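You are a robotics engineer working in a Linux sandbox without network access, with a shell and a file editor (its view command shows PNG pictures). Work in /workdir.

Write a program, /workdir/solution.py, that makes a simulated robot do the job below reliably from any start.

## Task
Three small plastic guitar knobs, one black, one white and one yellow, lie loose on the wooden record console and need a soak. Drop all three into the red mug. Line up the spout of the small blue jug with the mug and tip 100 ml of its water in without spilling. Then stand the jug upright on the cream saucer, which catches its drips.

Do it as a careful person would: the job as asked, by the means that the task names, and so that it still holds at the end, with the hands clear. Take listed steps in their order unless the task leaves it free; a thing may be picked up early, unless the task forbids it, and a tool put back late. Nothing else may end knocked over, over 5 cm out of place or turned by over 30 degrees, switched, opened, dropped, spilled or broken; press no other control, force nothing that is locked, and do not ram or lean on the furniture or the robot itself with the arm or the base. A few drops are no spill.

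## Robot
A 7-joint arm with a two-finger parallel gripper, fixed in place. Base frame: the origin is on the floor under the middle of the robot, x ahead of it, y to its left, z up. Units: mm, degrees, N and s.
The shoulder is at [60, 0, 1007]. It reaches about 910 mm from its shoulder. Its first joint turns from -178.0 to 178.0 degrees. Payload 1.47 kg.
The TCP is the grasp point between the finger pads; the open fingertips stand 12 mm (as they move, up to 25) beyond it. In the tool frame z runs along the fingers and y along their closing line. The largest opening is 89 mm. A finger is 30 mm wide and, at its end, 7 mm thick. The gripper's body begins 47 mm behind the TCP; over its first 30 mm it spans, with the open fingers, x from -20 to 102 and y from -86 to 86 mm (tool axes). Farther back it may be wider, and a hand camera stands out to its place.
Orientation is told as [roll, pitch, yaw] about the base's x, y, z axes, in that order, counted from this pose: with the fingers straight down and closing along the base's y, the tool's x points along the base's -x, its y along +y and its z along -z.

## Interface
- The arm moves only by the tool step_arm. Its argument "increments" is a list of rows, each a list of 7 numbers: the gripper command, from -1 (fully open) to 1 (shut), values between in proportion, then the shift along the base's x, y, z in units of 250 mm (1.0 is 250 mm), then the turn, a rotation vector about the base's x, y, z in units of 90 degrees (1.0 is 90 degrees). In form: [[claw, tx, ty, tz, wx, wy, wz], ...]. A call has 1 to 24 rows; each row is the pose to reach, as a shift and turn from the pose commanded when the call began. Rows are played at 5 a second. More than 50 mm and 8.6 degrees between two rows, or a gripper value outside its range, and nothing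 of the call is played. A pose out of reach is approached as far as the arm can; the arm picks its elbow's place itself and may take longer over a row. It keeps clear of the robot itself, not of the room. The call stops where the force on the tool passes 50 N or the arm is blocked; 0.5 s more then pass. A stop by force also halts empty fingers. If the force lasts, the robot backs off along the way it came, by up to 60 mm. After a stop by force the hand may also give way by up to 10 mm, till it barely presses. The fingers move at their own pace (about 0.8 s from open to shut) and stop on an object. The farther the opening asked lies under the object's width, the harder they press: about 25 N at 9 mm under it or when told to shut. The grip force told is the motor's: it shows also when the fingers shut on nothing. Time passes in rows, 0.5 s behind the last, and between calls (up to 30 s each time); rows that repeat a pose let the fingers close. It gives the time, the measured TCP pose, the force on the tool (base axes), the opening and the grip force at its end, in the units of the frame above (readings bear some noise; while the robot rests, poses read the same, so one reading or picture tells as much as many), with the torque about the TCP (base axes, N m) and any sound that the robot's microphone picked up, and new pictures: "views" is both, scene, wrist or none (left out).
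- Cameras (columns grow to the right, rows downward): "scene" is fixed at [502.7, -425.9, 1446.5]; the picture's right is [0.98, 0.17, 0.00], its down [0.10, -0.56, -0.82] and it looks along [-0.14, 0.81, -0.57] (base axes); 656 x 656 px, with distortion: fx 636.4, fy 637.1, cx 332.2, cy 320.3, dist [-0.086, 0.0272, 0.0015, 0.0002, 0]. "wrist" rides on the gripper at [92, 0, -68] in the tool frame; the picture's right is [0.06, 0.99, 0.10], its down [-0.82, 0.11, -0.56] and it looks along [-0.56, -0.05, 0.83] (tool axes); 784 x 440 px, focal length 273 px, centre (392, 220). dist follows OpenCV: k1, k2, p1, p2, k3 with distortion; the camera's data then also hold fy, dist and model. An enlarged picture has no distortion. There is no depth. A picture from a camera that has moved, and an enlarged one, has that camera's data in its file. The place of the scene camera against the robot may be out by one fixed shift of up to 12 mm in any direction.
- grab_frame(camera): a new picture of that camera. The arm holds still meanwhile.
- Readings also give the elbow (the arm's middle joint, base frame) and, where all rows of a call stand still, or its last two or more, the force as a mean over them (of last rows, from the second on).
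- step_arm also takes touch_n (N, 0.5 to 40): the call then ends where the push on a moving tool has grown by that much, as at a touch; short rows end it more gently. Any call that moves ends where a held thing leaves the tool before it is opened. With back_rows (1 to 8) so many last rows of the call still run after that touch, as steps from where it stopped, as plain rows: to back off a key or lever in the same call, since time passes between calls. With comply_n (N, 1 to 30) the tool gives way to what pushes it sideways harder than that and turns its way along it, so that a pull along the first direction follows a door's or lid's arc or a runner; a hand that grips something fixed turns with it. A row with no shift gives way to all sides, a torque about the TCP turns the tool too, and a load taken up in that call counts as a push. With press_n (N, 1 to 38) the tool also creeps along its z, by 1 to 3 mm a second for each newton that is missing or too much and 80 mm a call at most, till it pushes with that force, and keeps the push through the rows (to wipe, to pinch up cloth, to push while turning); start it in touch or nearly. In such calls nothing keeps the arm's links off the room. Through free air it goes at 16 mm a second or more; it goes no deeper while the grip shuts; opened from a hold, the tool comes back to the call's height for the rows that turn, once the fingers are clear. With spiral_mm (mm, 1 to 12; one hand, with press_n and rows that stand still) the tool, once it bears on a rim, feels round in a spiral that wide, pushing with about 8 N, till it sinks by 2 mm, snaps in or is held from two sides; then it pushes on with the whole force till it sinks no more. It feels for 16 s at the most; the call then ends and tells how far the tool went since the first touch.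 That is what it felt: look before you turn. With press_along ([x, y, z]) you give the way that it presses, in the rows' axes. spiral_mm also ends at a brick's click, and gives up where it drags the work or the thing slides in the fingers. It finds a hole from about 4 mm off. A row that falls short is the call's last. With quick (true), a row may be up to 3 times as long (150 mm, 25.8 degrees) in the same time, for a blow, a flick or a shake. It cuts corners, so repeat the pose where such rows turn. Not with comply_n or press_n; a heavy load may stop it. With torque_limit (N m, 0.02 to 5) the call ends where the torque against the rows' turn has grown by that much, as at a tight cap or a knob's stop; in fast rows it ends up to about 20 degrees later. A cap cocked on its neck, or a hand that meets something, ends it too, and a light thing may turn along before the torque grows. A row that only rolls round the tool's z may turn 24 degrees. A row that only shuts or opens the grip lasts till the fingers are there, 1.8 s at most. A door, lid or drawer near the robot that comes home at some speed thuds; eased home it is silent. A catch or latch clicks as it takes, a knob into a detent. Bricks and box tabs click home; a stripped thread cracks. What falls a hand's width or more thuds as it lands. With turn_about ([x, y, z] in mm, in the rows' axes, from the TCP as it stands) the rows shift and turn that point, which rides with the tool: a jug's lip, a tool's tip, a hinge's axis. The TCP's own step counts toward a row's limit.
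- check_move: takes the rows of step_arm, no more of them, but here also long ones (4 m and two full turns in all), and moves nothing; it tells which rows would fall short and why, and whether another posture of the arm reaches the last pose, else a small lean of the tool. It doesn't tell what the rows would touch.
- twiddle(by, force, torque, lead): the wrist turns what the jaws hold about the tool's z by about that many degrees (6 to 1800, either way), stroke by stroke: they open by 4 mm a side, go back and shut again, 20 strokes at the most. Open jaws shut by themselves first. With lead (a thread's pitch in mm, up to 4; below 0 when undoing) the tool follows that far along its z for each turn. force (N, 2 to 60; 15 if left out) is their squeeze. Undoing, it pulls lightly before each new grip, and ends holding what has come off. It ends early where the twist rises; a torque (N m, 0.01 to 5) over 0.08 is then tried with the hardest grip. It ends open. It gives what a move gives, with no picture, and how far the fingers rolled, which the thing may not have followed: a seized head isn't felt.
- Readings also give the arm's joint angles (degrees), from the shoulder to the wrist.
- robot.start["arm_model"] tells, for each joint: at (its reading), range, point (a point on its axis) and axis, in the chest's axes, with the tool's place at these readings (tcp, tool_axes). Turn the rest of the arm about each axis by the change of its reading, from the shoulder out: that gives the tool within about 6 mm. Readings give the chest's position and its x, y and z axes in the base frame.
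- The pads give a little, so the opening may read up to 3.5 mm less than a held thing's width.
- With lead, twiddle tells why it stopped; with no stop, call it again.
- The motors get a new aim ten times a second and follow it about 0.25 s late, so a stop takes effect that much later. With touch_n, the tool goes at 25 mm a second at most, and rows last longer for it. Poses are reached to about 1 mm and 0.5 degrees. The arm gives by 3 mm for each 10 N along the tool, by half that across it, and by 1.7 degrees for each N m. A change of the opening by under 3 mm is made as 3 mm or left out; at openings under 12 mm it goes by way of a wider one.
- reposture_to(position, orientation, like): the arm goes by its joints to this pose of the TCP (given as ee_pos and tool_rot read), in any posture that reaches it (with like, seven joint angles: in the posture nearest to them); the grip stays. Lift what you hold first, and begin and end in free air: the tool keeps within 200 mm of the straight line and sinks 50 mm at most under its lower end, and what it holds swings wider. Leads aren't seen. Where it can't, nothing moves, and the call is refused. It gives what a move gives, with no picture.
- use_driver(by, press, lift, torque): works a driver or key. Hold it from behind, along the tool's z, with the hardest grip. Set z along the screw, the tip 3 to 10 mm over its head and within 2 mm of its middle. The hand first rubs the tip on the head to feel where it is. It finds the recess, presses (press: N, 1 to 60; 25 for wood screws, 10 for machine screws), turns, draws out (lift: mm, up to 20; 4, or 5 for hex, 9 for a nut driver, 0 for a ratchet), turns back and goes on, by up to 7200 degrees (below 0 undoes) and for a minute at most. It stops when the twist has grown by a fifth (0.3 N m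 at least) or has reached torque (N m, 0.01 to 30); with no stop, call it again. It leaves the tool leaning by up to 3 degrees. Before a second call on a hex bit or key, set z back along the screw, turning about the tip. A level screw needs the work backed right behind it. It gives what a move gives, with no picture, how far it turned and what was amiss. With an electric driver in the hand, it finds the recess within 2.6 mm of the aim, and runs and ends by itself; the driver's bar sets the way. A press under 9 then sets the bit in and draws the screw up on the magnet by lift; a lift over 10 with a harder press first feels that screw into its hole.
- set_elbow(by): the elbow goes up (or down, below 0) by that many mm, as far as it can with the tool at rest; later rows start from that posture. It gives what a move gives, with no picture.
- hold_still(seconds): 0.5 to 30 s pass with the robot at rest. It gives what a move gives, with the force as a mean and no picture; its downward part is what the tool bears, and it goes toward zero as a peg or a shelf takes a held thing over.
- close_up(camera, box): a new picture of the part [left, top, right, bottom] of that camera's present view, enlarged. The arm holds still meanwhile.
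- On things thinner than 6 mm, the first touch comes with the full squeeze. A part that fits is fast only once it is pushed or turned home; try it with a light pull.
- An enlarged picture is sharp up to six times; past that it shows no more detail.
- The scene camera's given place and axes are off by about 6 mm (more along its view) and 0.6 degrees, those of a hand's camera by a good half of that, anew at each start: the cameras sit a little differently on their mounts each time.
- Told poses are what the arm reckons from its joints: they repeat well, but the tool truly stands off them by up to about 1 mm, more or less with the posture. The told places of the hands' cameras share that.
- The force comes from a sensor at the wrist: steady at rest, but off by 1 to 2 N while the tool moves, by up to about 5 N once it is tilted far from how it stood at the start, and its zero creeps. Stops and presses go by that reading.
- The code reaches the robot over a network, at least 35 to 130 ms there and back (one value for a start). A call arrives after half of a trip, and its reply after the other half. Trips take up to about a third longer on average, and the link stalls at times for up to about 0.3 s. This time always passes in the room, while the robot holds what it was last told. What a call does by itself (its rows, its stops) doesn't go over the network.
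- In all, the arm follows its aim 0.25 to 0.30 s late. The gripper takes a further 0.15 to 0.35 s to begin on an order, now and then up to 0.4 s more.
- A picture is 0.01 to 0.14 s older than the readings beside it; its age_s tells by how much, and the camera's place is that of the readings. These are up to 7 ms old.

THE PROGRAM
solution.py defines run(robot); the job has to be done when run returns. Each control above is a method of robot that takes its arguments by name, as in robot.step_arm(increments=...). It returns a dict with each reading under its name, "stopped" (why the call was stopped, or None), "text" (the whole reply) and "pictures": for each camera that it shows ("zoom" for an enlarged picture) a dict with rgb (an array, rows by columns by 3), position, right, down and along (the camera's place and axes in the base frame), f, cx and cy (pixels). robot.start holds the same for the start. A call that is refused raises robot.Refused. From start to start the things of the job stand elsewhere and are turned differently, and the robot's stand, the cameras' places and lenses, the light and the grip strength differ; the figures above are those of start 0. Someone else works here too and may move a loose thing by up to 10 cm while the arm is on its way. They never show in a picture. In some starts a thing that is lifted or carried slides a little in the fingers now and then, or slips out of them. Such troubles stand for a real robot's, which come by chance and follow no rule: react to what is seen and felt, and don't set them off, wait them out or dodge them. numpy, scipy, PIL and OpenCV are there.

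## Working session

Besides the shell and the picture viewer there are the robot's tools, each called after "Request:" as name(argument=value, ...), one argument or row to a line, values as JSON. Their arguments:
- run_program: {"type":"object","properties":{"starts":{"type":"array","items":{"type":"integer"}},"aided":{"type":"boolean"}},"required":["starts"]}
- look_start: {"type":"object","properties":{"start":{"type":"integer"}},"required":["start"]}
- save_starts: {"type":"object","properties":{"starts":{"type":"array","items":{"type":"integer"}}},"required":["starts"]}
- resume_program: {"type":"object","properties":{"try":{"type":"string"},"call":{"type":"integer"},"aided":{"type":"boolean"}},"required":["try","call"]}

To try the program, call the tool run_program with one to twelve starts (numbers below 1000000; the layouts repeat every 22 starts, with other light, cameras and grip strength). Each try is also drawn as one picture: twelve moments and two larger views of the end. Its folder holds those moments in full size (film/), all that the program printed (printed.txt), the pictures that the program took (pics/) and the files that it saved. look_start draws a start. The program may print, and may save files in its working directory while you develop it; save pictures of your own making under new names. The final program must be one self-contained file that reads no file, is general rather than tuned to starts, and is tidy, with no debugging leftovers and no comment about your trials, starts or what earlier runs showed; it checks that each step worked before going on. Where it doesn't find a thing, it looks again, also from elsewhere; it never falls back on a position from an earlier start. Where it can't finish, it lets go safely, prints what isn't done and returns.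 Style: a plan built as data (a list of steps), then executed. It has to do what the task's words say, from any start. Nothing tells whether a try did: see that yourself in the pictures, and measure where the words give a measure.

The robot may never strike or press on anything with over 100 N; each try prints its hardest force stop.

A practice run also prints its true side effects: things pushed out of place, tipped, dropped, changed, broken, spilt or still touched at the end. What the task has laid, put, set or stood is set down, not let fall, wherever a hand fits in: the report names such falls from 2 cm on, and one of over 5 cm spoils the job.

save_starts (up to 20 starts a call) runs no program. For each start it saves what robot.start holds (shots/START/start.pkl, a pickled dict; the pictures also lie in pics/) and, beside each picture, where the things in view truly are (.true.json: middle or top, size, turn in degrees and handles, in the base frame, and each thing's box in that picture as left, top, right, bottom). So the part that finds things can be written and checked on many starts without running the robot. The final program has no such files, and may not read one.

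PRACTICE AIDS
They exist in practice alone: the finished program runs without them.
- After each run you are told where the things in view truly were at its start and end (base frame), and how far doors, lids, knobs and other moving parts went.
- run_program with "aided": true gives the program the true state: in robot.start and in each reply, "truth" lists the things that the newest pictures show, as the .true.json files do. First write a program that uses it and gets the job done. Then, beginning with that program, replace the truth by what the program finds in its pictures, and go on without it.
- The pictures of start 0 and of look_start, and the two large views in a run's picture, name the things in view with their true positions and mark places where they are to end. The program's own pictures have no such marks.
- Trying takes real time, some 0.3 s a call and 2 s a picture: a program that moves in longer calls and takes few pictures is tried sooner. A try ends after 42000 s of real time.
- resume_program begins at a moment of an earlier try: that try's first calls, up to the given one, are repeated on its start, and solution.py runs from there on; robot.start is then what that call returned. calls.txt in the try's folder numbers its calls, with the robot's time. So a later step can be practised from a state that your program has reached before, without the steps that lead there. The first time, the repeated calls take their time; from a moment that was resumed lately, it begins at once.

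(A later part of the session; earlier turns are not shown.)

```bash
cd /workdir && ls && wc -l src/*.py && cat src/00_head.py src/10_geometry.py src/20_kinematics.py src/30_room.py
```

```text
dev.py
dev_boxes.py
dev_col.py
dev_common.py
dev_con.py
dev_feas.py
dev_feas2.py
dev_hand.py
dev_layout.py
dev_log.py
dev_null.py
dev_plan.py
dev_plan2.py
exp1.py
frames.pkl
lib0.py
mktruth.py
mont.py
pics
runs
shots
solution.py
src
start0
t.py
t2.py
tail_log.py
tail_truth.py
v
   13 src/00_head.py
   85 src/10_geometry.py
   86 src/20_kinematics.py
   92 src/30_room.py
  156 src/40_views.py
   83 src/60_arm.py
  205 src/70_planning.py
  128 src/80_job.py
  848 total
"""Drops three guitar knobs into the mug, pours 100 ml from the jug over them and stands the jug on the saucer.

Lengths are in mm, angles in degrees and volumes in ml. A pose is a 4 x 4 matrix.
"""
import itertools
from collections import namedtuple

import cv2
import numpy as np
from scipy import ndimage
from scipy.optimize import least_squares
from scipy.sparse.csgraph import dijkstra
from scipy.spatial.transform import Rotation


# ---------------------------------------------------------------- geometry

UP = np.array([0.0, 0.0, 1.0])
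FINGERS_DOWN = np.diag([-1.0, 1.0, -1.0])


class Trouble(Exception):
    """A step can't be finished."""


def wrap(degrees):
    return (degrees + 180.0) % 360.0 - 180.0


def azimuth(vector):
    return np.degrees(np.arctan2(vector[..., 1], vector[..., 0]))


def heading(degrees):
    angle = np.radians(degrees)
    return np.stack([np.cos(angle), np.sin(angle), 0.0 * angle], -1)


def length(vectors):
    return np.linalg.norm(vectors, axis=-1)


def pose(position=(0, 0, 0), axes=np.eye(3)):
    result = np.eye(4)
    result[:3, :3], result[:3, 3] = axes, position
    return result


def turn(x=0.0, y=0.0, z=0.0):
    return pose(axes=Rotation.from_rotvec([x, y, z], degrees=True).as_matrix())


def apply(poses, points):
    """Points (n, 3) or one point, given in the frame of each pose, in the outer frame."""
    points = np.asarray(points, float)
    moved = np.atleast_2d(points) @ np.swapaxes(poses[..., :3, :3], -1, -2) + poses[..., None, :3, 3]
    return moved[..., 0, :] if points.ndim == 1 else moved


def distance(first, second):
    return length(first[..., :3, 3] - second[..., :3, 3])


def raised(poses, mm):
    return pose(mm * UP) @ poses


def angle_between(first, second):
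    trace = (first[..., :3, :3] * second[..., :3, :3]).sum((-1, -2))
    return np.degrees(np.arccos(np.clip((trace - 1) / 2, -1, 1)))


def hand_turn(camera_side, pitch=0.0, roll=0.0):
    """Fingers down with the camera toward an azimuth; a pitch over 0 leans the hand that way."""
    return turn(z=camera_side - 180) @ pose(axes=FINGERS_DOWN) @ turn(x=roll, y=-pitch)


def blend(first, second, count):
    """Poses at even steps from just after the first to the second."""
    share = np.arange(1, count + 1)[:, None] / count
    twist = Rotation.from_matrix(second[:3, :3] @ first[:3, :3].T).as_rotvec()
    result = np.tile(np.eye(4), (count, 1, 1))
    result[:, :3, :3] = Rotation.from_rotvec(share * twist).as_matrix() @ first[:3, :3]
    result[:, :3, 3] = first[:3, 3] + share * (second[:3, 3] - first[:3, 3])
    return result


def densify(poses, mm, degrees):
    """The way from the first pose through the others, in steps no larger than given."""
    legs = []
    for first, second in zip(poses[:-1], poses[1:]):
        steps = max(distance(first, second) / mm, angle_between(first, second) / degrees)
        legs.append(blend(first, second, max(1, int(np.ceil(steps - 1e-3)))))
    return np.concatenate(legs)


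def circle(radius, height, count=72):
    return radius * heading(np.arange(count) * 360.0 / count) + height * UP


# ---------------------------------------------------------------- the arm's model

ARM_RADII = np.array([56, 56, 58, 62, 66, 100, 110])


class Kinematics:
    """Forward and inverse kinematics, for many postures at once."""

    def __init__(self, start):
        model = start["arm_model"]
        chest = pose(start["chest position"], np.transpose(start["chest axes"]))
        self.zero = np.array(model["at"])
        self.low, self.high = np.transpose(model["range"])
        self.points = apply(chest, model["point"])
        axes = np.array(model["axis"]) @ chest[:3, :3].T
        self.axes = axes / length(axes)[:, None]
        self.skews = np.array([np.cross(np.eye(3), axis) for axis in self.axes])
        tool = chest @ pose(model["tcp"], np.transpose(model["tool_axes"]))
        self.tool = pose(tool[:3, 3], Rotation.from_matrix(tool[:3, :3]).as_matrix())
        self.shoulder = self.points[0]

    def forward(self, joints):
        """The tool's poses, and a point and the axis of each joint."""
        angles = np.radians(joints - self.zero)[..., None, None]
        spins = np.eye(3) + np.sin(angles) * self.skews + (1 - np.cos(angles)) * (self.skews @ self.skews)
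        links = np.diff(np.vstack([self.points, self.tool[:3, 3]]), axis=0)
        points, axes = np.empty((2,) + joints.shape + (3,))
        spin, point = np.eye(3), self.shoulder
        for i in range(7):
            points[..., i, :], axes[..., i, :] = point, spin @ self.axes[i]
            spin = spin @ spins[..., i, :, :]
            point = point + spin @ links[i]
        tools = np.tile(np.eye(4), joints.shape[:-1] + (1, 1))
        tools[..., :3, :3], tools[..., :3, 3] = spin @ self.tool[:3, :3], point
        return tools, points, axes

    def solve(self, joints, goals, rounds):
        """Reaches each goal with the least joint motion, as the arm itself does."""
        for step in range(rounds + 1):
            tools, points, axes = self.forward(joints)
            shift = (goals[..., :3, 3] - tools[:, :3, 3]) / 400
            twist = Rotation.from_matrix(goals[..., :3, :3] @ tools[:, :3, :3].swapaxes(1, 2)).as_rotvec()
            error = np.hstack([shift, twist])
            if step == rounds:
                return joints, length(error) < 0.005
            rates = np.concatenate([np.cross(axes, tools[:, None, :3, 3] - points) / 400, axes], 2)
            damping = (1e-4 + 0.05 * length(error) ** 2)[:, None, None] * np.eye(6)
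            change = rates @ np.linalg.solve(rates.swapaxes(1, 2) @ rates + damping, error[..., None])
            joints = np.clip(joints + np.clip(np.degrees(change[..., 0]), -25, 25), self.low, self.high)

    def postures(self, goals, swivels=(0, -35, 35, -70, 70)):
        """Elbow-up postures that reach the goals, and the index of the goal of each."""
        index = np.repeat(np.arange(len(goals)), len(swivels))
        swivel = np.tile(swivels, len(goals))
        goals = goals[index]
        facing = azimuth(apply(goals, (0, 0, -200)) - self.shoulder)
        joints = np.tile([0.0, 5.0, 0.0, 110.0, 0.0, 65.0, 0.0], (len(goals), 1))
        joints[:, 0], joints[:, 2] = facing - swivel, swivel
        joints[:, 6] = np.clip(wrap(facing - azimuth(goals[:, :3, 1]) - 90), -150, 150)
        joints, reached = self.solve(joints, goals, 16)
        return joints[reached], index[reached]

    def trace(self, joints, paths):
        """The postures along each path (paths, steps, 4, 4), and which paths stay in reach."""
        joints = np.broadcast_to(joints, (len(paths), 7))
        history, fine = [], np.ones(len(paths), bool)
        for step in range(paths.shape[1]):
            joints, reached = self.solve(joints, paths[:, step], 3)
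            history.append(joints)
            fine &= reached
        return np.stack(history, 1), fine

    def slack(self, joints):
        """Degrees left to the nearest joint limit, stretched or folded elbow, or straight wrist."""
        to_limit = np.minimum(joints - self.low, self.high - joints).min(-1)
        return np.minimum.reduce([to_limit, joints[..., 3] - 36, 170 - joints[..., 3], joints[..., 5] - 4])

    def arm_balls(self, joints):
        """The middles of balls, with ARM_RADII, that cover the arm from the wrist to the elbow."""
        _, points, axes = self.forward(joints)
        elbow, wrist, forearm, across = points[..., 3, :], points[..., 5, :], axes[..., 4, :], axes[..., 5, :]
        return np.stack([wrist, wrist + 50 * across, wrist + 45 * across - 60 * forearm,
                         wrist + 15 * across - 125 * forearm, wrist - 190 * forearm,
                         (wrist - 190 * forearm + elbow) / 2, elbow], -2)


# ---------------------------------------------------------------- clearance

# The fixed furniture as boxes (low corner, high corner) in the console's frame. Its origin lies on the
# console's top under the mixer's first fader; x points to the wall and y to the record washer.
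FURNITURE = np.array([
    [(-37, -335, 0), (275, 42, 57)],          # mixer
    [(-14, -320, 0), (255, 14, 78)],          # its knobs and faders
    [(-60, -900, 0), (340, -345, 170)],       # turntable
    [(-45, 458, 0), (338, 835, 131)],         # record washer
    [(-10, 505, 0), (338, 835, 175)],         # its platter
    [(102, 464, 0), (318, 497, 187)],         # its suction arm
    [(-75, 620, 0), (338, 1400, 230)],        # its switches and bottle, and the tape recorder
    [(472, -2000, -800), (900, 2000, 2000)],  # wall
    [(280, -2000, 498), (900, 2000, 900)],    # shelf and what stands on it
], float)
FREE_TOP = np.array([(-72.0, 42.0), (472.0, 458.0)])
ROBOT_POSTS = [(60, 0, 1100, 95), (-110, 170, 2000, 30)]  # column and mast: top (base frame) and radius

MAX_OPENING = 88.8
MUG_RADIUS, MUG_HEIGHT = 39.0, 95.0
SAUCER_RADIUS, SAUCER_HEIGHT = 74.5, 20.0
KNOB_RADIUS, KNOB_HEIGHT = 12.5, 14.0

# Upright cylinders (x, radius, height) round each thing in its own frame. The frame's origin is the middle of
# the foot; x points to the jug's spout and to the mug's handle.
BULK = {"mug": [(0, MUG_RADIUS, MUG_HEIGHT), (48, 11, 88), (66, 12, 86)],
        "jug": [(0, 38, 100), (-46, 10, 94), (-66, 12, 90)],
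        "saucer": [(0, SAUCER_RADIUS, SAUCER_HEIGHT)],
        "knob": [(0, KNOB_RADIUS, 5), (0, 8.5, KNOB_HEIGHT)]}

# Balls (x, y, z, radius): the hand's body and the wrist in the tool frame, and the jug in its own.
HAND_BALLS = [(0, -28, -66, 24), (0, 0, -66, 24), (0, 28, -66, 24), (0, -22, -98, 32), (0, 22, -98, 32),
              (0, -14, -132, 38), (0, 14, -132, 38), (0, -8, -165, 45), (0, 0, -205, 42), (0, 0, -250, 47),
              (-47, 0, -89, 20), (-47, 0, -109, 20), (52, 0, -113, 13), (74, 0, -100, 13)]
JUG_BALLS = np.array([(0, 0, 38, 38), (0, 0, 60, 34), (0, 0, 80, 32), (30, 0, 93, 8), (18, 0, 13, 14),
                      (-18, 0, 13, 14), (0, 18, 13, 14), (0, -18, 13, 14), (-55, 0, 42, 15)], float)


def fingertip_reach(opening):
    """How far the fingertips stand beyond the TCP: they swing forward as they close."""
    return np.sqrt(55.0 ** 2 - (opening / 2 - 8.9) ** 2) - 30.0


def hand_balls(opening, mount):
    tip, inner = fingertip_reach(opening), opening / 2
    finger = [(x, inner + 3.5, tip - 4, 4.5) for x in (-11, 0, 11)]
    finger += [(x, inner + 7, tip - back, 9) for x in (-7, 7) for back in (17, 32)]
    finger += [(0, inner + 9, -20, 13), (0, inner + 23, -37, 14), (0, 44 + 0.37 * opening, -40 - 0.28 * opening, 12)]
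    camera = [(*apply(mount, (0, 0, -16)), 23)]
    return np.vstack([finger, np.multiply(finger, (1, -1, 1, 1)), HAND_BALLS, camera])


def moved_balls(frame, balls):
    return np.column_stack([apply(frame, balls[:, :3]), balls[:, 3]])


class Room:
    """Tells how far the hand and the arm stay from the furniture, the loose things and the robot's posts."""

    def __init__(self, kinematics, console, things):
        self.kinematics, self.console = kinematics, console
        self.into_console = np.linalg.inv(console)
        self.jugs = [frame for kind, frame in things if kind == "jug"]
        self.cylinders = [(*apply(self.into_console @ frame, (x, 0, height)), radius)
                          for kind, frame in things for x, radius, height in BULK[kind]]
        self.cylinders += [(*apply(self.into_console, top), radius) for *top, radius in ROBOT_POSTS]

    def gap(self, centres, radii, top_counts=True):
        local = (centres @ self.into_console[:3, :3].T + self.into_console[:3, 3]).astype(np.float32)
        x, y, z = (np.ascontiguousarray(local[..., i]) for i in range(3))
        squares = np.where(top_counts, np.maximum(z, 0) ** 2, np.float32(1e8))
        for low, high in FURNITURE.tolist():
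            squares = np.minimum(squares, sum((v - np.clip(v, a, b)) ** 2 for v, a, b in zip((x, y, z), low, high)))
        for cx, cy, top, radius in np.array(self.cylinders).tolist():
            aside = np.maximum(np.sqrt((x - cx) ** 2 + (y - cy) ** 2) - radius, 0)
            squares = np.minimum(squares, aside ** 2 + np.maximum(z - top, 0) ** 2)
        return (np.sqrt(squares) - radii).min(-1)

    def hand_gap(self, tools, balls):
        """The fingers' small balls may come down to the console's top."""
        return self.gap(apply(tools, balls[:, :3]), balls[:, 3], balls[:, 3] > 10)

    def arm_gap(self, joints):
        return self.gap(self.kinematics.arm_balls(joints), ARM_RADII)

    def loss_risk(self, points):
        """How likely a small thing that fell from these points would end in the jug or off the free top."""
        local = apply(self.into_console, points)[..., :2]
        risk = ramp(np.minimum(local - FREE_TOP[0], FREE_TOP[1] - local).min(-1), 60, 0)
        return risk + sum(ramp(length((points - jug[:3, 3])[..., :2]), 75, 45) for jug in self.jugs)
```

```bash
cd /workdir && cat src/40_views.py src/60_arm.py
```

```text
# ---------------------------------------------------------------- pictures

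def ramp(values, zero, one):
    return np.clip((values - zero) / (one - zero), 0, 1)


# How much each pixel looks like a material, from the logarithms of red, green and blue.
LOOKS = {
    "blue": lambda r, g, b: ramp(b - r, -0.05, 0.3),
    "red": lambda r, g, b: ramp(r - g, 1.0, 1.5),
    "wood": lambda r, g, b: ramp(r - g, 0.24, 0.44) * ramp(r - g, 1.4, 1.1) * ramp(g, 4.6, 4.2),
    "black": lambda r, g, b: ramp(r - g, 0.42, 0.2) * ramp(g, 4.5, 4.1) * ramp(b - r, 0.35, 0.2),
    "white": lambda r, g, b: ramp(g, 4.0, 4.8) * ramp(b - g, -0.95, -0.7) * ramp(b - r, 0.2, 0.05),
    "yellow": lambda r, g, b: ramp(g - b, 0.9, 1.5) * ramp(r - g, 0.75, 0.55) * ramp(g, 3.5, 4.0),
    "light": lambda r, g, b: np.exp(g) / 160,
}


class Camera:
    """Holds how a camera truly stands against its told place: a shift and a turn in its own axes."""

    def __init__(self, name, doubt_mm, doubt_degrees):
        self.name, self.error = name, np.zeros(6)
        self.doubt = np.repeat([doubt_mm, doubt_degrees], 3)


def small_move(values):
    return pose(values[:3]) @ turn(*values[3:])


def camera_frame(data):
    axes = np.stack([data["right"], data["down"], data["along"]], 1)
    return pose(data["position"], Rotation.from_matrix(axes).as_matrix())


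class View:
    """One picture with its camera's data. The robot's own parts, given as balls, are masked out."""

    def __init__(self, data, camera, balls):
        self.camera, self.told = camera, camera_frame(data)
        self.focal = np.array([data["f"], data.get("fy", data["f"])])
        self.middle = np.array([data["cx"], data["cy"]]) - 0.5
        self.distortion = data.get("dist")
        self.rgb = cv2.GaussianBlur(np.asarray(data["rgb"], np.float32), (0, 0), 0.8)
        self.size = np.array(self.rgb.shape[1::-1])
        self.maps = {"free": self.free_of(balls)}

    @property
    def frame(self):
        return self.told @ small_move(self.camera.error)

    @property
    def eye(self):
        return self.frame[:3, 3]

    def free_of(self, balls):
        pixels = np.stack(np.meshgrid(*(np.arange(1.5, n, 4) for n in self.size)), -1)
        rays = np.dstack([(pixels - self.middle) / self.focal, np.ones(pixels.shape[:2])])
        centres = apply(np.linalg.inv(self.frame), balls[:, :3])
        along = rays / length(rays)[..., None] @ centres.T
        hit = (along > 0) & (length(centres) ** 2 - along ** 2 < balls[:, 3] ** 2) & (length(centres) > balls[:, 3])
        return cv2.resize(np.float32(~hit.any(-1)), tuple(self.size))

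    def project(self, points):
        local = (points - self.eye) @ self.frame[:3, :3]
        x, y = (local[..., i] / np.maximum(local[..., 2], 1.0) for i in (0, 1))
        if self.distortion is not None:
            k1, k2, p1, p2, k3 = self.distortion
            x, y = np.clip(x, -2, 2), np.clip(y, -2, 2)
            r = np.minimum(x * x + y * y, 1.2)
            radial = 1 + r * (k1 + r * (k2 + r * k3))
            x, y = (x * radial + 2 * p1 * x * y + p2 * (r + 2 * x * x),
                    y * radial + 2 * p2 * x * y + p1 * (r + 2 * y * y))
        return np.stack([x, y], -1) * self.focal + self.middle

    def scale(self, points):
        """Pixels for each mm at these points."""
        return self.focal[0] / np.maximum((points - self.eye) @ self.frame[:3, 2], 1.0)

    def read(self, look, pixels):
        """A look at these pixels; 0 outside the picture."""
        if look not in self.maps:
            self.maps[look] = np.float32(LOOKS[look](*np.moveaxis(np.log(self.rgb + 4), 2, 0)))
        return ndimage.map_coordinates(self.maps[look], [pixels[..., 1], pixels[..., 0]], order=1)


def match(pattern, frames, views, hidden=None):
    """How well the views show a pattern, a list of (look, weight, points), at each of the frames."""
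    score = np.zeros(len(frames))
    for look, weight, points in pattern:
        points = apply(frames, points)
        total, seen = np.zeros((2,) + points.shape[:2])
        for view in views:
            pixels = view.project(points)
            free = view.read("free", pixels)
            if hidden:
                free = free * ~hidden(view.eye, points)
            total += free * (view.read(look, pixels) - 0.5)
            seen += free
        score += weight * 2 * (total / (seen + 0.3)).mean(1)
    return score


def grid(*spans):
    return np.array(list(itertools.product(*(np.atleast_1d(span) for span in spans))), float)


def frames_at(points, yaws=(0.0,)):
    frames = np.tile([turn(z=yaw) for yaw in yaws], (len(points), 1, 1))
    frames[:, :3, 3] = np.repeat(points, len(yaws), axis=0)
    return frames


def best_match(pattern, frames, views, hidden=None):
    score = match(pattern, frames, views, hidden)
    return frames[score.argmax()], score.max()


# ---------------------------------------------------------------- finding the console

USUAL_TABLE_HEIGHT = 760.0
MIXER_ROWS = -52.0 * np.arange(5)
CONSOLE_AREAS = [
    ("wood", 1.5, grid(np.linspace(-45, 440, 7), np.linspace(75, 420, 5), 0)),
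    ("black", 1.0, grid([-15, 60, 120, 215, 262], [25, -25, -130, -235], 55)),
    ("black", 0.7, grid([-15, 70, 180, 300], [480, 520, 680], 130)),
    ("wood", 0.5, grid([330, 430], [20, -60, -250], 0)),
]
CONSOLE_DETAILS = [
    ("red", 0.5, grid(240, MIXER_ROWS, 67)),
    ("blue", 0.5, grid(196, MIXER_ROWS, 67)),
    ("white", 0.3, grid([0, 152], MIXER_ROWS, 67)),
    ("black", 0.5, grid(np.linspace(-20, 260, 8), [30, 36], 55)),
    ("black", 0.5, grid(np.linspace(-25, 90, 6), [465, 471], 130)),
]
CONSOLE_FOUND = 2.2


def settle_console(console, views):
    """Moves the console's frame in ever finer steps to where it fits the views best."""
    pivot, score = pose((170, 0, 0)), 0.0
    for step in (12, 7, 4, 2):
        span = step * np.arange(-3, 4)
        trials = console @ pivot @ frames_at(grid(span, span, 0), span / 5) @ np.linalg.inv(pivot)
        console, score = best_match(CONSOLE_AREAS + CONSOLE_DETAILS, trials, views)
    return console, score


def find_console(views, shoulder):
    """The console's frame, tried for every way that the robot could stand before it, and its score."""
    stands = grid(np.arange(-560, -220, 35), np.arange(-200, 700, 35), -USUAL_TABLE_HEIGHT)
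    frames = pose(shoulder * (1, 1, 0)) @ np.linalg.inv(frames_at(stands, np.arange(0, 360, 6)))
    best = np.argsort(-match(CONSOLE_AREAS, frames, views))[:10]
    return max((settle_console(frame, views) for frame in frames[best]), key=lambda found: found[1])


# ---------------------------------------------------------------- moving the arm

NO_BALLS = np.empty((0, 4))


class Arm:
    """Moves the robot, keeps its last readings and takes its pictures."""

    def __init__(self, robot):
        self.robot, self.kinematics = robot, Kinematics(robot.start)
        self.cameras = {"scene": Camera("scene", 8.0, 0.6), "wrist": Camera("wrist", 3.0, 0.4)}
        self.note(robot.start)
        self.opening, self.load = self.width, NO_BALLS
        pictures = robot.start["pictures"]
        self.mount = np.linalg.inv(self.tool) @ camera_frame(pictures["wrist"])
        self.first_views = {name: self.view(name, pictures[name]) for name in self.cameras}

    def note(self, reply):
        axes = Rotation.from_euler("xyz", reply["tool_rot"], degrees=True).as_matrix() @ FINGERS_DOWN
        self.tool = self.aim = pose(reply["ee_pos"], axes)
        self.joints, self.width = np.array(reply["joint angles"]), reply["width"]
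        return reply

    def balls(self):
        """The hand and what it holds, in the tool frame."""
        return np.vstack([hand_balls(self.width, self.mount), self.load])

    def view(self, name, data):
        balls = hand_balls(self.width, self.mount)
        balls = moved_balls(self.tool, balls[:-1] if name == "wrist" else balls) + (0, 0, 0, 3)
        links = np.column_stack([self.kinematics.arm_balls(self.joints), ARM_RADII])
        return View(data, self.cameras[name], np.vstack([balls, links]))

    def picture(self, name):
        return self.view(name, self.robot.grab_frame(camera=name)["pictures"][name])

    def close_up(self, whole, points):
        """An enlarged picture of the part of a whole, present view that holds the points."""
        pixels = np.clip(whole.project(points), 0, whole.size - 1)
        box = np.concatenate([pixels.min(0), pixels.max(0) + 1]).astype(int).tolist()
        return self.view(whole.camera.name, self.robot.close_up(camera=whole.camera.name, box=box)["pictures"]["zoom"])

    def play(self, rows, **options):
        """Goes through the poses, five a second. Tells why it ended early, or None."""
        for part in np.array_split(rows, -(-len(rows) // 24)):
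            claw = np.full(len(part), np.clip(1 - 2 * self.opening / MAX_OPENING, -1, 1))
            shifts = (part[:, :3, 3] - self.aim[:3, 3]) / 250
            twists = Rotation.from_matrix(part[:, :3, :3] @ self.aim[:3, :3].T).as_rotvec(degrees=True) / 90
            increments = np.column_stack([claw, shifts, twists]).tolist()
            stopped = self.note(self.robot.step_arm(increments=increments, **options))["stopped"]
            if stopped:
                return stopped
            if distance(self.tool, part[-1]) > 6 or angle_between(self.tool, part[-1]) > 3:
                raise Trouble("the arm fell short of its aim")
            self.aim = blend(part[-1], self.tool, 2)[0]
        return None

    def move(self, *poses, mm=14.0, degrees=5.0):
        """Goes in straight lines through the poses, by so much in each row at most."""
        stopped = self.play(densify([self.aim, *poses], mm, degrees))
        if stopped:
            raise Trouble(f"the arm stopped: {stopped}")

    def feel(self, goal, newtons=3.0, mm=4.0):
        """Goes slowly toward a pose, and tells whether a touch ended the move."""
        return self.play(densify([self.aim, goal], mm, 2.0), touch_n=newtons) is not None

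    def grip(self, opening):
        self.opening = opening
        self.play(np.array([self.aim, self.aim]))

    def force(self, seconds=1.0):
        return np.array(self.robot.hold_still(seconds=seconds)["mean force"])

    def swing(self, joints):
        """Goes by the joints to a posture."""
        tool = self.kinematics.forward(joints)[0]
        angles = Rotation.from_matrix(tool[:3, :3] @ FINGERS_DOWN).as_euler("xyz", degrees=True)
        reply = self.robot.reposture_to(position=tool[:3, 3].tolist(), orientation=angles.tolist(), like=joints.tolist())
        if self.note(reply)["stopped"]:
            raise Trouble(f"the arm stopped: {reply['stopped']}")
```

```bash
cd /workdir && cat src/70_planning.py src/80_job.py
```

```text
# ---------------------------------------------------------------- planning moves

Option = namedtuple("Option", "cost index path postures")


def strain(values, least, ample):
    """The cost of running short of room along a path: none from `ample` up, endless under `least`."""
    each = np.where(values < least, np.inf, ramp(values, ample, least) ** 2)
    return each.max(-1) + each.mean(-1)


def rank_paths(room, paths, balls, joints=None, extra=0.0):
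    """The options, best first, among paths (paths, steps, 4, 4) that are clear and in reach.

    Without a posture to begin in, each path is tried from several.
    """
    kinematics, paths = room.kinematics, np.asarray(paths)
    cost = extra + strain(room.hand_gap(paths, balls), 4, 20)
    index = np.argsort(cost)[:min(150, np.isfinite(cost).sum())]
    if len(index) and joints is None:
        joints, reached = kinematics.postures(paths[index, 0])
        index = index[reached]
    if not len(index):
        return []
    postures, fine = kinematics.trace(joints, paths[index])
    cost = (cost[index] + strain(room.arm_gap(postures), 6, 50) + strain(kinematics.slack(postures), 2, 20)
            + np.abs(np.diff(postures, axis=1)).max(-1).sum(-1) / 600 + np.abs(postures[:, 0, 2]) / 400)
    return [Option(cost[i], index[i], paths[index[i]], postures[i])
            for i in np.argsort(cost) if fine[i] and np.isfinite(cost[i])]


def swing_costs(room, starts, ends, balls, laden):
    """The cost of going straight by the joints between postures, well over any loose thing."""
    share = np.linspace(0, 1, 25)[:, None]
    joints = starts[:, None] + share * (ends - starts)[:, None]
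    tools = room.kinematics.forward(joints)[0]
    places = tools[..., :3, 3]
    over_things = (apply(tools, balls[:, :3])[..., 2] - balls[:, 3]).min(-1) - room.console[2, 3] - 90
    gap = np.minimum.reduce([room.hand_gap(tools, balls), room.arm_gap(joints), over_things])
    at_ends = np.minimum(gap[:, :1] + 0.15 * length(places - places[:, :1]),
                         gap[:, -1:] + 0.15 * length(places - places[:, -1:]))
    cost = strain(gap + np.maximum(28 - at_ends, 0), 18, 40) * 0.3
    cost += strain(places[..., 2] - places[:, [0, -1], 2].min(1, keepdims=True), -35, -10)
    cost += strain(-length(places - places[:, :1] - share * (places[:, -1:] - places[:, :1])), -170, -120)
    if laden:
        cost += (room.loss_risk(places)[:, 1:] * length(np.diff(places, axis=1))).sum(1) / 40
    return cost + 0.3 + np.abs(ends - starts).max(1) / 300


def route(room, start, goal, balls, laden):
    """Postures that lead to the goal in clear, straight moves of the joints; empty if there are none."""
    if swing_costs(room, start[None], goal[None], balls, laden)[0] < 1.3:
        return [goal]
    kinematics, middle = room.kinematics, (start + goal) / 2
    shifts = grid([0, -80], 0, [40, 110]) @ room.console[:3, :3].T
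    hubs = apply(room.console, grid([-60, 60, 180], [130, 250, 370], [180, 280]))
    seeds = np.repeat([start, goal, middle], [len(shifts), len(shifts), len(hubs)], axis=0)
    vias = kinematics.forward(seeds)[0]
    vias[:, :3, 3] = np.vstack([vias[:-len(hubs), :3, 3] + np.tile(shifts, (2, 1)), hubs])
    nodes, reached = kinematics.solve(seeds, vias, 12)
    nodes = np.vstack([start, goal, nodes[reached & (kinematics.slack(nodes) > 2)]])
    first, second = np.triu_indices(len(nodes), 1)
    costs = np.full((len(nodes),) * 2, np.inf)
    costs[first, second] = swing_costs(room, nodes[first], nodes[second], balls, laden)
    toward_goal = dijkstra(costs, directed=False, indices=1, return_predecessors=True)[1]
    way, node = [], toward_goal[0]
    while node >= 0:
        way.append(nodes[node])
        node = toward_goal[node]
    return way


def looking_poses(eye, target, mount):
    """Tool poses that aim the hand's camera from the eye at the target, rolled all the way round."""
    sight = target - eye
    aimed = pose(eye) @ turn(z=azimuth(sight)) @ turn(y=np.degrees(np.arccos(sight[2] / length(sight))))
    return np.array([aimed @ turn(z=roll) @ np.linalg.inv(mount) for roll in range(0, 360, 15)])


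# ---------------------------------------------------------------- planning for the knobs

KNOB_OPENING = 42.0
KNOB_HOVER = 125.0
HAND_TURNS = grid(np.arange(0, 360, 15), [0, -12, 12, -23, 23, -33, 33], [0, -7, 7])
HAND_TURN_COSTS = (HAND_TURNS[:, 1] / 33) ** 2 + np.abs(HAND_TURNS[:, 2]) / 20


def knob_grasps(room, knob, mount):
    """Ways down from over a knob to where the fingers would pinch its cap."""
    tip = fingertip_reach(16.0)
    grasps = np.array([pose(knob[:3, 3] + (5.5 + 0.07 * abs(pitch) + 0.2 * abs(roll)) * UP)
                       @ hand_turn(side, pitch, roll) @ pose((-np.clip(0.3 * pitch, -8, 8), 0, -tip))
                       for side, pitch, roll in HAND_TURNS])
    paths = np.stack([raised(grasps, height) for height in (KNOB_HOVER, 90, 60, 30, 10, -4)], 1)
    return rank_paths(room, paths, hand_balls(KNOB_OPENING, mount), extra=HAND_TURN_COSTS)


def knob_drops(room, mug, mount):
    """Ways down from over the mug to where the fingertips are just inside it."""
    upright = np.abs(HAND_TURNS[:, 1]) < 30
    drops = np.array([pose(mug[:3, 3] + (MUG_HEIGHT - 20 + 0.4 * abs(pitch)) * UP) @ hand_turn(side, pitch, roll)
                      @ pose((-0.15 * pitch, 0, -fingertip_reach(16.0))) for side, pitch, roll in HAND_TURNS[upright]])
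    paths = np.stack([raised(drops, height) for height in (58, 30, 0)], 1)
    return rank_paths(room, paths, hand_balls(32.0, mount), extra=2 * HAND_TURN_COSTS[upright])


# ---------------------------------------------------------------- planning for the jug

LIP = np.array([38.0, 0.0, 99.0])
JUG_LIFT = 112.0
SAUCER_WELL = 6.0
# One finger goes behind the handle and the other inside the jug's back wall, so the jug can't swing between them.
# A hold is how far the hand leans back from the jug, and the side that its camera is on.
HOLDS = grid([14, 22, 6, 30, 0, -8], [-90, 90])


def handle_grip(lean, side):
    """The tool's pose in the jug's frame."""
    return pose((-50 - 0.09 * lean, 0, 85.5 - 0.11 * lean)) @ turn(y=-lean) @ hand_turn(side)


def handle_width(lean):
    return 54.3 + 0.39 * lean


def clear_of_handle(tool):
    """The way from a hold on the handle back out and up."""
    backed = tool @ pose((0, 0, -42))
    return np.array([tool, tool @ pose((0, 0, -20)), backed, raised(backed, 25), raised(backed, 50)])


def pouring_frame(mug, direction, tilt):
    """The jug's frame at a tilt, with its lip over the mug and as low as its belly allows."""
    height = np.interp(tilt, [0, 20, 35, 50, 65, 80], [112, 82, 54, 37, 27, 20])
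    return pose(mug[:3, 3]) @ turn(z=direction) @ pose((-12, 0, MUG_HEIGHT + height)) @ turn(y=tilt) @ pose(-LIP)


def drawn_in(room, tool, height):
    """A pose higher up, and so much nearer to the robot that it takes no more reach."""
    return pose(height * (UP - 0.45 * heading(azimuth(tool[:3, 3] - room.kinematics.shoulder)))) @ tool


def sweeps(first, last, bulges, count=22):
    """Ways to carry the jug between two tool poses that never tilt it sideways."""
    share = np.arange(1, count + 1) / count
    short = wrap(azimuth(last[:3, 0]) - azimuth(first[:3, 0]))
    for swing in [short] + [short - 360 * np.sign(short)] * int(abs(short) > 50):
        way = blend(first, pose(last[:3, 3], (turn(z=-swing) @ last)[:3, :3]), count)
        way[:, :3, :3] = Rotation.from_rotvec(np.outer(swing * share, UP), degrees=True).as_matrix() @ way[:, :3, :3]
        for bulge in bulges:
            bent = way.copy()
            bent[:, :3, 3] += np.outer(np.sin(np.pi * share), bulge)
            yield bent, length(bulge) / 400


def carries(room, endings, balls, tool, joints):
    """Options that carry the jug from a pose to one of the endings (options) and on through it."""
    endings = sorted({ending.index: ending for ending in endings[::-1]}.values(), key=lambda ending: ending.cost)
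    outward = turn(z=azimuth(tool[:3, 3] - room.kinematics.shoulder))
    options = []
    for bulges, most in ((grid(0, 0, [0, 60]), 30), (grid([0, -80], [0, -90, 90], [0, 70]), 8)):
        ways = [(np.concatenate([way, ending.path[1:]]), cost + ending.cost / 2, ending.index) for ending in endings[:most]
                for way, cost in sweeps(tool, ending.path[0], apply(outward, bulges))]
        if ways and not options:
            paths, costs, indices = zip(*ways)
            options = [option._replace(index=indices[option.index])
                       for option in rank_paths(room, paths, balls, joints, np.array(costs))]
    return options


POUR_STYLES = grid(np.arange(0, 360, 10), [38, 6])
POUR_STEPS = 10


def pours(room, mug, grip, balls, tilts):
    """Options that lower the jug to the mug and tip it through the tilts, in POUR_STEPS poses."""
    paths = []
    for direction, descent in POUR_STYLES:
        tipping = [pouring_frame(mug, direction, tilt) @ grip for tilt in np.linspace(*tilts, POUR_STEPS - 2)]
        paths.append([drawn_in(room, tipping[0], descent), drawn_in(room, tipping[0], descent / 2), *tipping])
    return rank_paths(room, paths, balls)


def landings(room, saucer, grip, balls):
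    """Options that lower the jug onto the saucer."""
    stands = [pose(saucer[:3, 3] + SAUCER_WELL * UP) @ turn(z=direction) @ grip for direction in range(0, 360, 10)]
    return rank_paths(room, [[drawn_in(room, stand, 40), raised(stand, 18), stand] for stand in stands], balls)


def jug_grasps(scene, mount, tilts):
    """Ways to the handle from which the pour and the saucer are in reach."""
    jug, mug, saucer = (scene.frames[name] for name in ("jug", "mug", "saucer"))
    room, beyond = scene.room("jug"), scene.room("jug", "saucer")
    for index, hold in enumerate(HOLDS):
        grip = handle_grip(*hold)
        balls = np.vstack([hand_balls(handle_width(hold[0]), mount), moved_balls(np.linalg.inv(grip), JUG_BALLS)])
        path = np.concatenate([clear_of_handle(jug @ grip)[::-1], blend(jug @ grip, raised(jug @ grip, JUG_LIFT), 4)])
        grasps = rank_paths(room, [path], hand_balls(handle_width(hold[0]) + 20, mount))
        tippings, stands = pours(room, mug, grip, balls, tilts), landings(beyond, saucer, grip, balls)
        for grasp in grasps[:3] if stands else []:
            for pour in carries(room, tippings, balls, path[-1], grasp.postures[-1])[:7:3]:
                for stand in carries(beyond, stands, balls, pour.path[-POUR_STEPS], pour.postures[-POUR_STEPS])[:1]:
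                    yield grasp._replace(cost=grasp.cost + pour.cost + stand.cost, index=index), grasp.cost, pour.cost, stand.cost, POUR_STYLES[pour.index]


# ---------------------------------------------------------------- the job

# Where the hand's camera looks from, what it looks at (console frame), and the side that it should be on.
LOOKOUTS = [((70, 250, 370), (190, 250, 0), 0), ((150, 110, 290), (180, 220, 0), -90),
            ((150, 400, 310), (180, 290, 0), 90)]


class Job:
    def __init__(self, robot):
        self.robot, self.arm = robot, Arm(robot)
        self.scene = Scene(self.arm)

    def travel(self, options, laden=False):
        """Goes to the beginning of the best option that has a clear way to it, and returns that option."""
        arm = self.arm
        for option in sorted(options, key=lambda o: o.cost + np.abs(o.postures[0] - arm.joints).max() / 400)[:8]:
            way = route(self.scene.room(), arm.joints, option.postures[0], arm.balls(), laden)
            try:
                for posture in way:
                    arm.swing(posture)
            except self.robot.Refused as e:
                print('refused',e)
                continue
            if way:
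                return option
        raise Trouble("there is no clear way")

    def look_from(self, eye, target, side):
        console = self.scene.console
        tools = looking_poses(apply(console, eye), apply(console, target), self.arm.mount)
        askew = np.abs(wrap(azimuth(tools[:, :3, 1]) + 90 - azimuth(console[:3, 0]) - side)) / 90
        self.travel(rank_paths(self.scene.room(), tools[:, None], self.arm.balls() + (0, 0, 0, 20), extra=askew))
        return self.arm.picture("wrist")

    def survey(self):
        for lookout in LOOKOUTS:
            self.look_from(*lookout)

    def look(self):
        self.scene.update([self.arm.picture("wrist"), self.arm.close_up(self.arm.first_views["scene"], apply(self.scene.console, grid(*FREE_TOP.T, [0, 100])))])

    def approach(self, name, plan):
        """Hovers at the beginning of a planned option till a new look finds all things where the plan has them."""
        for _ in range(5):
            before = dict(self.scene.frames)
            option = self.travel(plan())
            self.look()
            now = self.scene.frames
            if all(distance(before[key], now[key]) < 8 for key in now):
                return option._replace(path=now[name] @ np.linalg.inv(before[name]) @ option.path)
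            print('moved',[(k,distance(before[k], now[k]).round()) for k in now if distance(before[k], now[k])>8],'on way to',name)
        raise Trouble(f"the {name} doesn't stay put")

    def drop_knob(self, name):
        arm, scene = self.arm, self.scene
        arm.grip(KNOB_OPENING)
        path = self.approach(name, lambda: knob_grasps(scene.room(name), scene.frames[name], arm.mount)).path
        arm.move(path[0], raised(path[-1], 22))
        if not arm.feel(raised(path[-1], -12)):
            raise Trouble("no table")
        print(name,'touch',(arm.tool[2,3]-path[-1][2,3]).round(1),end=' ')
        arm.move(raised(arm.tool, 6.5))
        arm.grip(0.0)
        arm.move(path[0])
        print(arm.width,end=' ')
        del scene.frames[name]
        path = self.approach("mug", lambda: knob_drops(scene.room("mug"), scene.frames["mug"], arm.mount)).path
        arm.move(path[1])
        print(arm.feel(path[-1]), arm.width)
        arm.grip(32.0)
        arm.move(path[0])

    def jug(self):
        arm, scene = self.arm, self.scene
        tilts = (38, 77)
        arm.grip(HANDLE_OPENING)
        def plan():
            out=[]
            for g,*_ in jug_grasps(scene, arm.mount, tilts):
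                out.append(g._replace(cost=g.cost+0.05*HOLDS.index(g.index)))
                if g.cost<2.9: break
            return out
        option = self.approach("jug", plan)
        path = option.path
        print('hold',option.index,option.cost.round(1))
        arm.move(*path[:5], mm=9)
        arm.grip(0.0)
        self.look()
        arm.move(path[-1], mm=10)
        grip = handle_grip(*option.index)
        arm.load = moved_balls(np.linalg.inv(grip), JUG_BALLS)
        def peek():
            v=arm.picture("wrist"); arm.close_up(v, apply(arm.tool@np.linalg.inv(grip), np.vstack([circle(42,100),circle(30,60)])))
        peek()
        room = scene.room("jug")
        way = carries(room, pours(room, scene.frames["mug"], grip, arm.balls(), tilts), arm.balls(), arm.tool, arm.joints)[0]
        arm.move(*way.path[:-POUR_STEPS+3], mm=14, degrees=4)
        print('drift',(arm.joints-way.postures[-POUR_STEPS+2]).round(), POUR_STYLES[way.index], arm.force())
        self.look()
        def tip(a,b,step):
            return arm.play(np.array([pouring_frame(scene.frames["mug"], *POUR_STYLES[way.index,:2], t)@grip for t in np.linspace(a,b,int(abs(b-a)/step)+1)]))
        t0=38
        for t in (50,58,66,72):
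            tip(t0,t,0.6); t0=t
            if t==66: self.look()
        arm.force(3); peek()
        tip(t0,38,2); print(arm.force()); peek()
        arm.move(*way.path[-POUR_STEPS:-POUR_STEPS+2][::-1])
        room = scene.room("jug","saucer")
        way = carries(room, landings(room, scene.frames["saucer"], grip, arm.balls()), arm.balls(), arm.tool, arm.joints)[0]
        arm.move(*way.path[:-1], mm=14, degrees=4)
        self.look(); peek()
        print('land',arm.feel(raised(way.path[-1],-10)), (arm.tool[2,3]-way.path[-1][2,3]).round(1))
        arm.grip(HANDLE_OPENING); arm.load = NO_BALLS
        arm.move(*clear_of_handle(arm.tool), mm=9)
        self.look()
        m=apply(np.linalg.inv(scene.console),scene.frames["mug"][:3,3])
        v=self.look_from(m+(-30,0,260),m,0); arm.close_up(v,apply(scene.frames["mug"],circle(45,95)))


def run(robot):
    job = Job(robot)
    job.survey()
    for name in ("0 knob", "1 knob", "2 knob"):
        job.drop_knob(name)
    job.jug()
```

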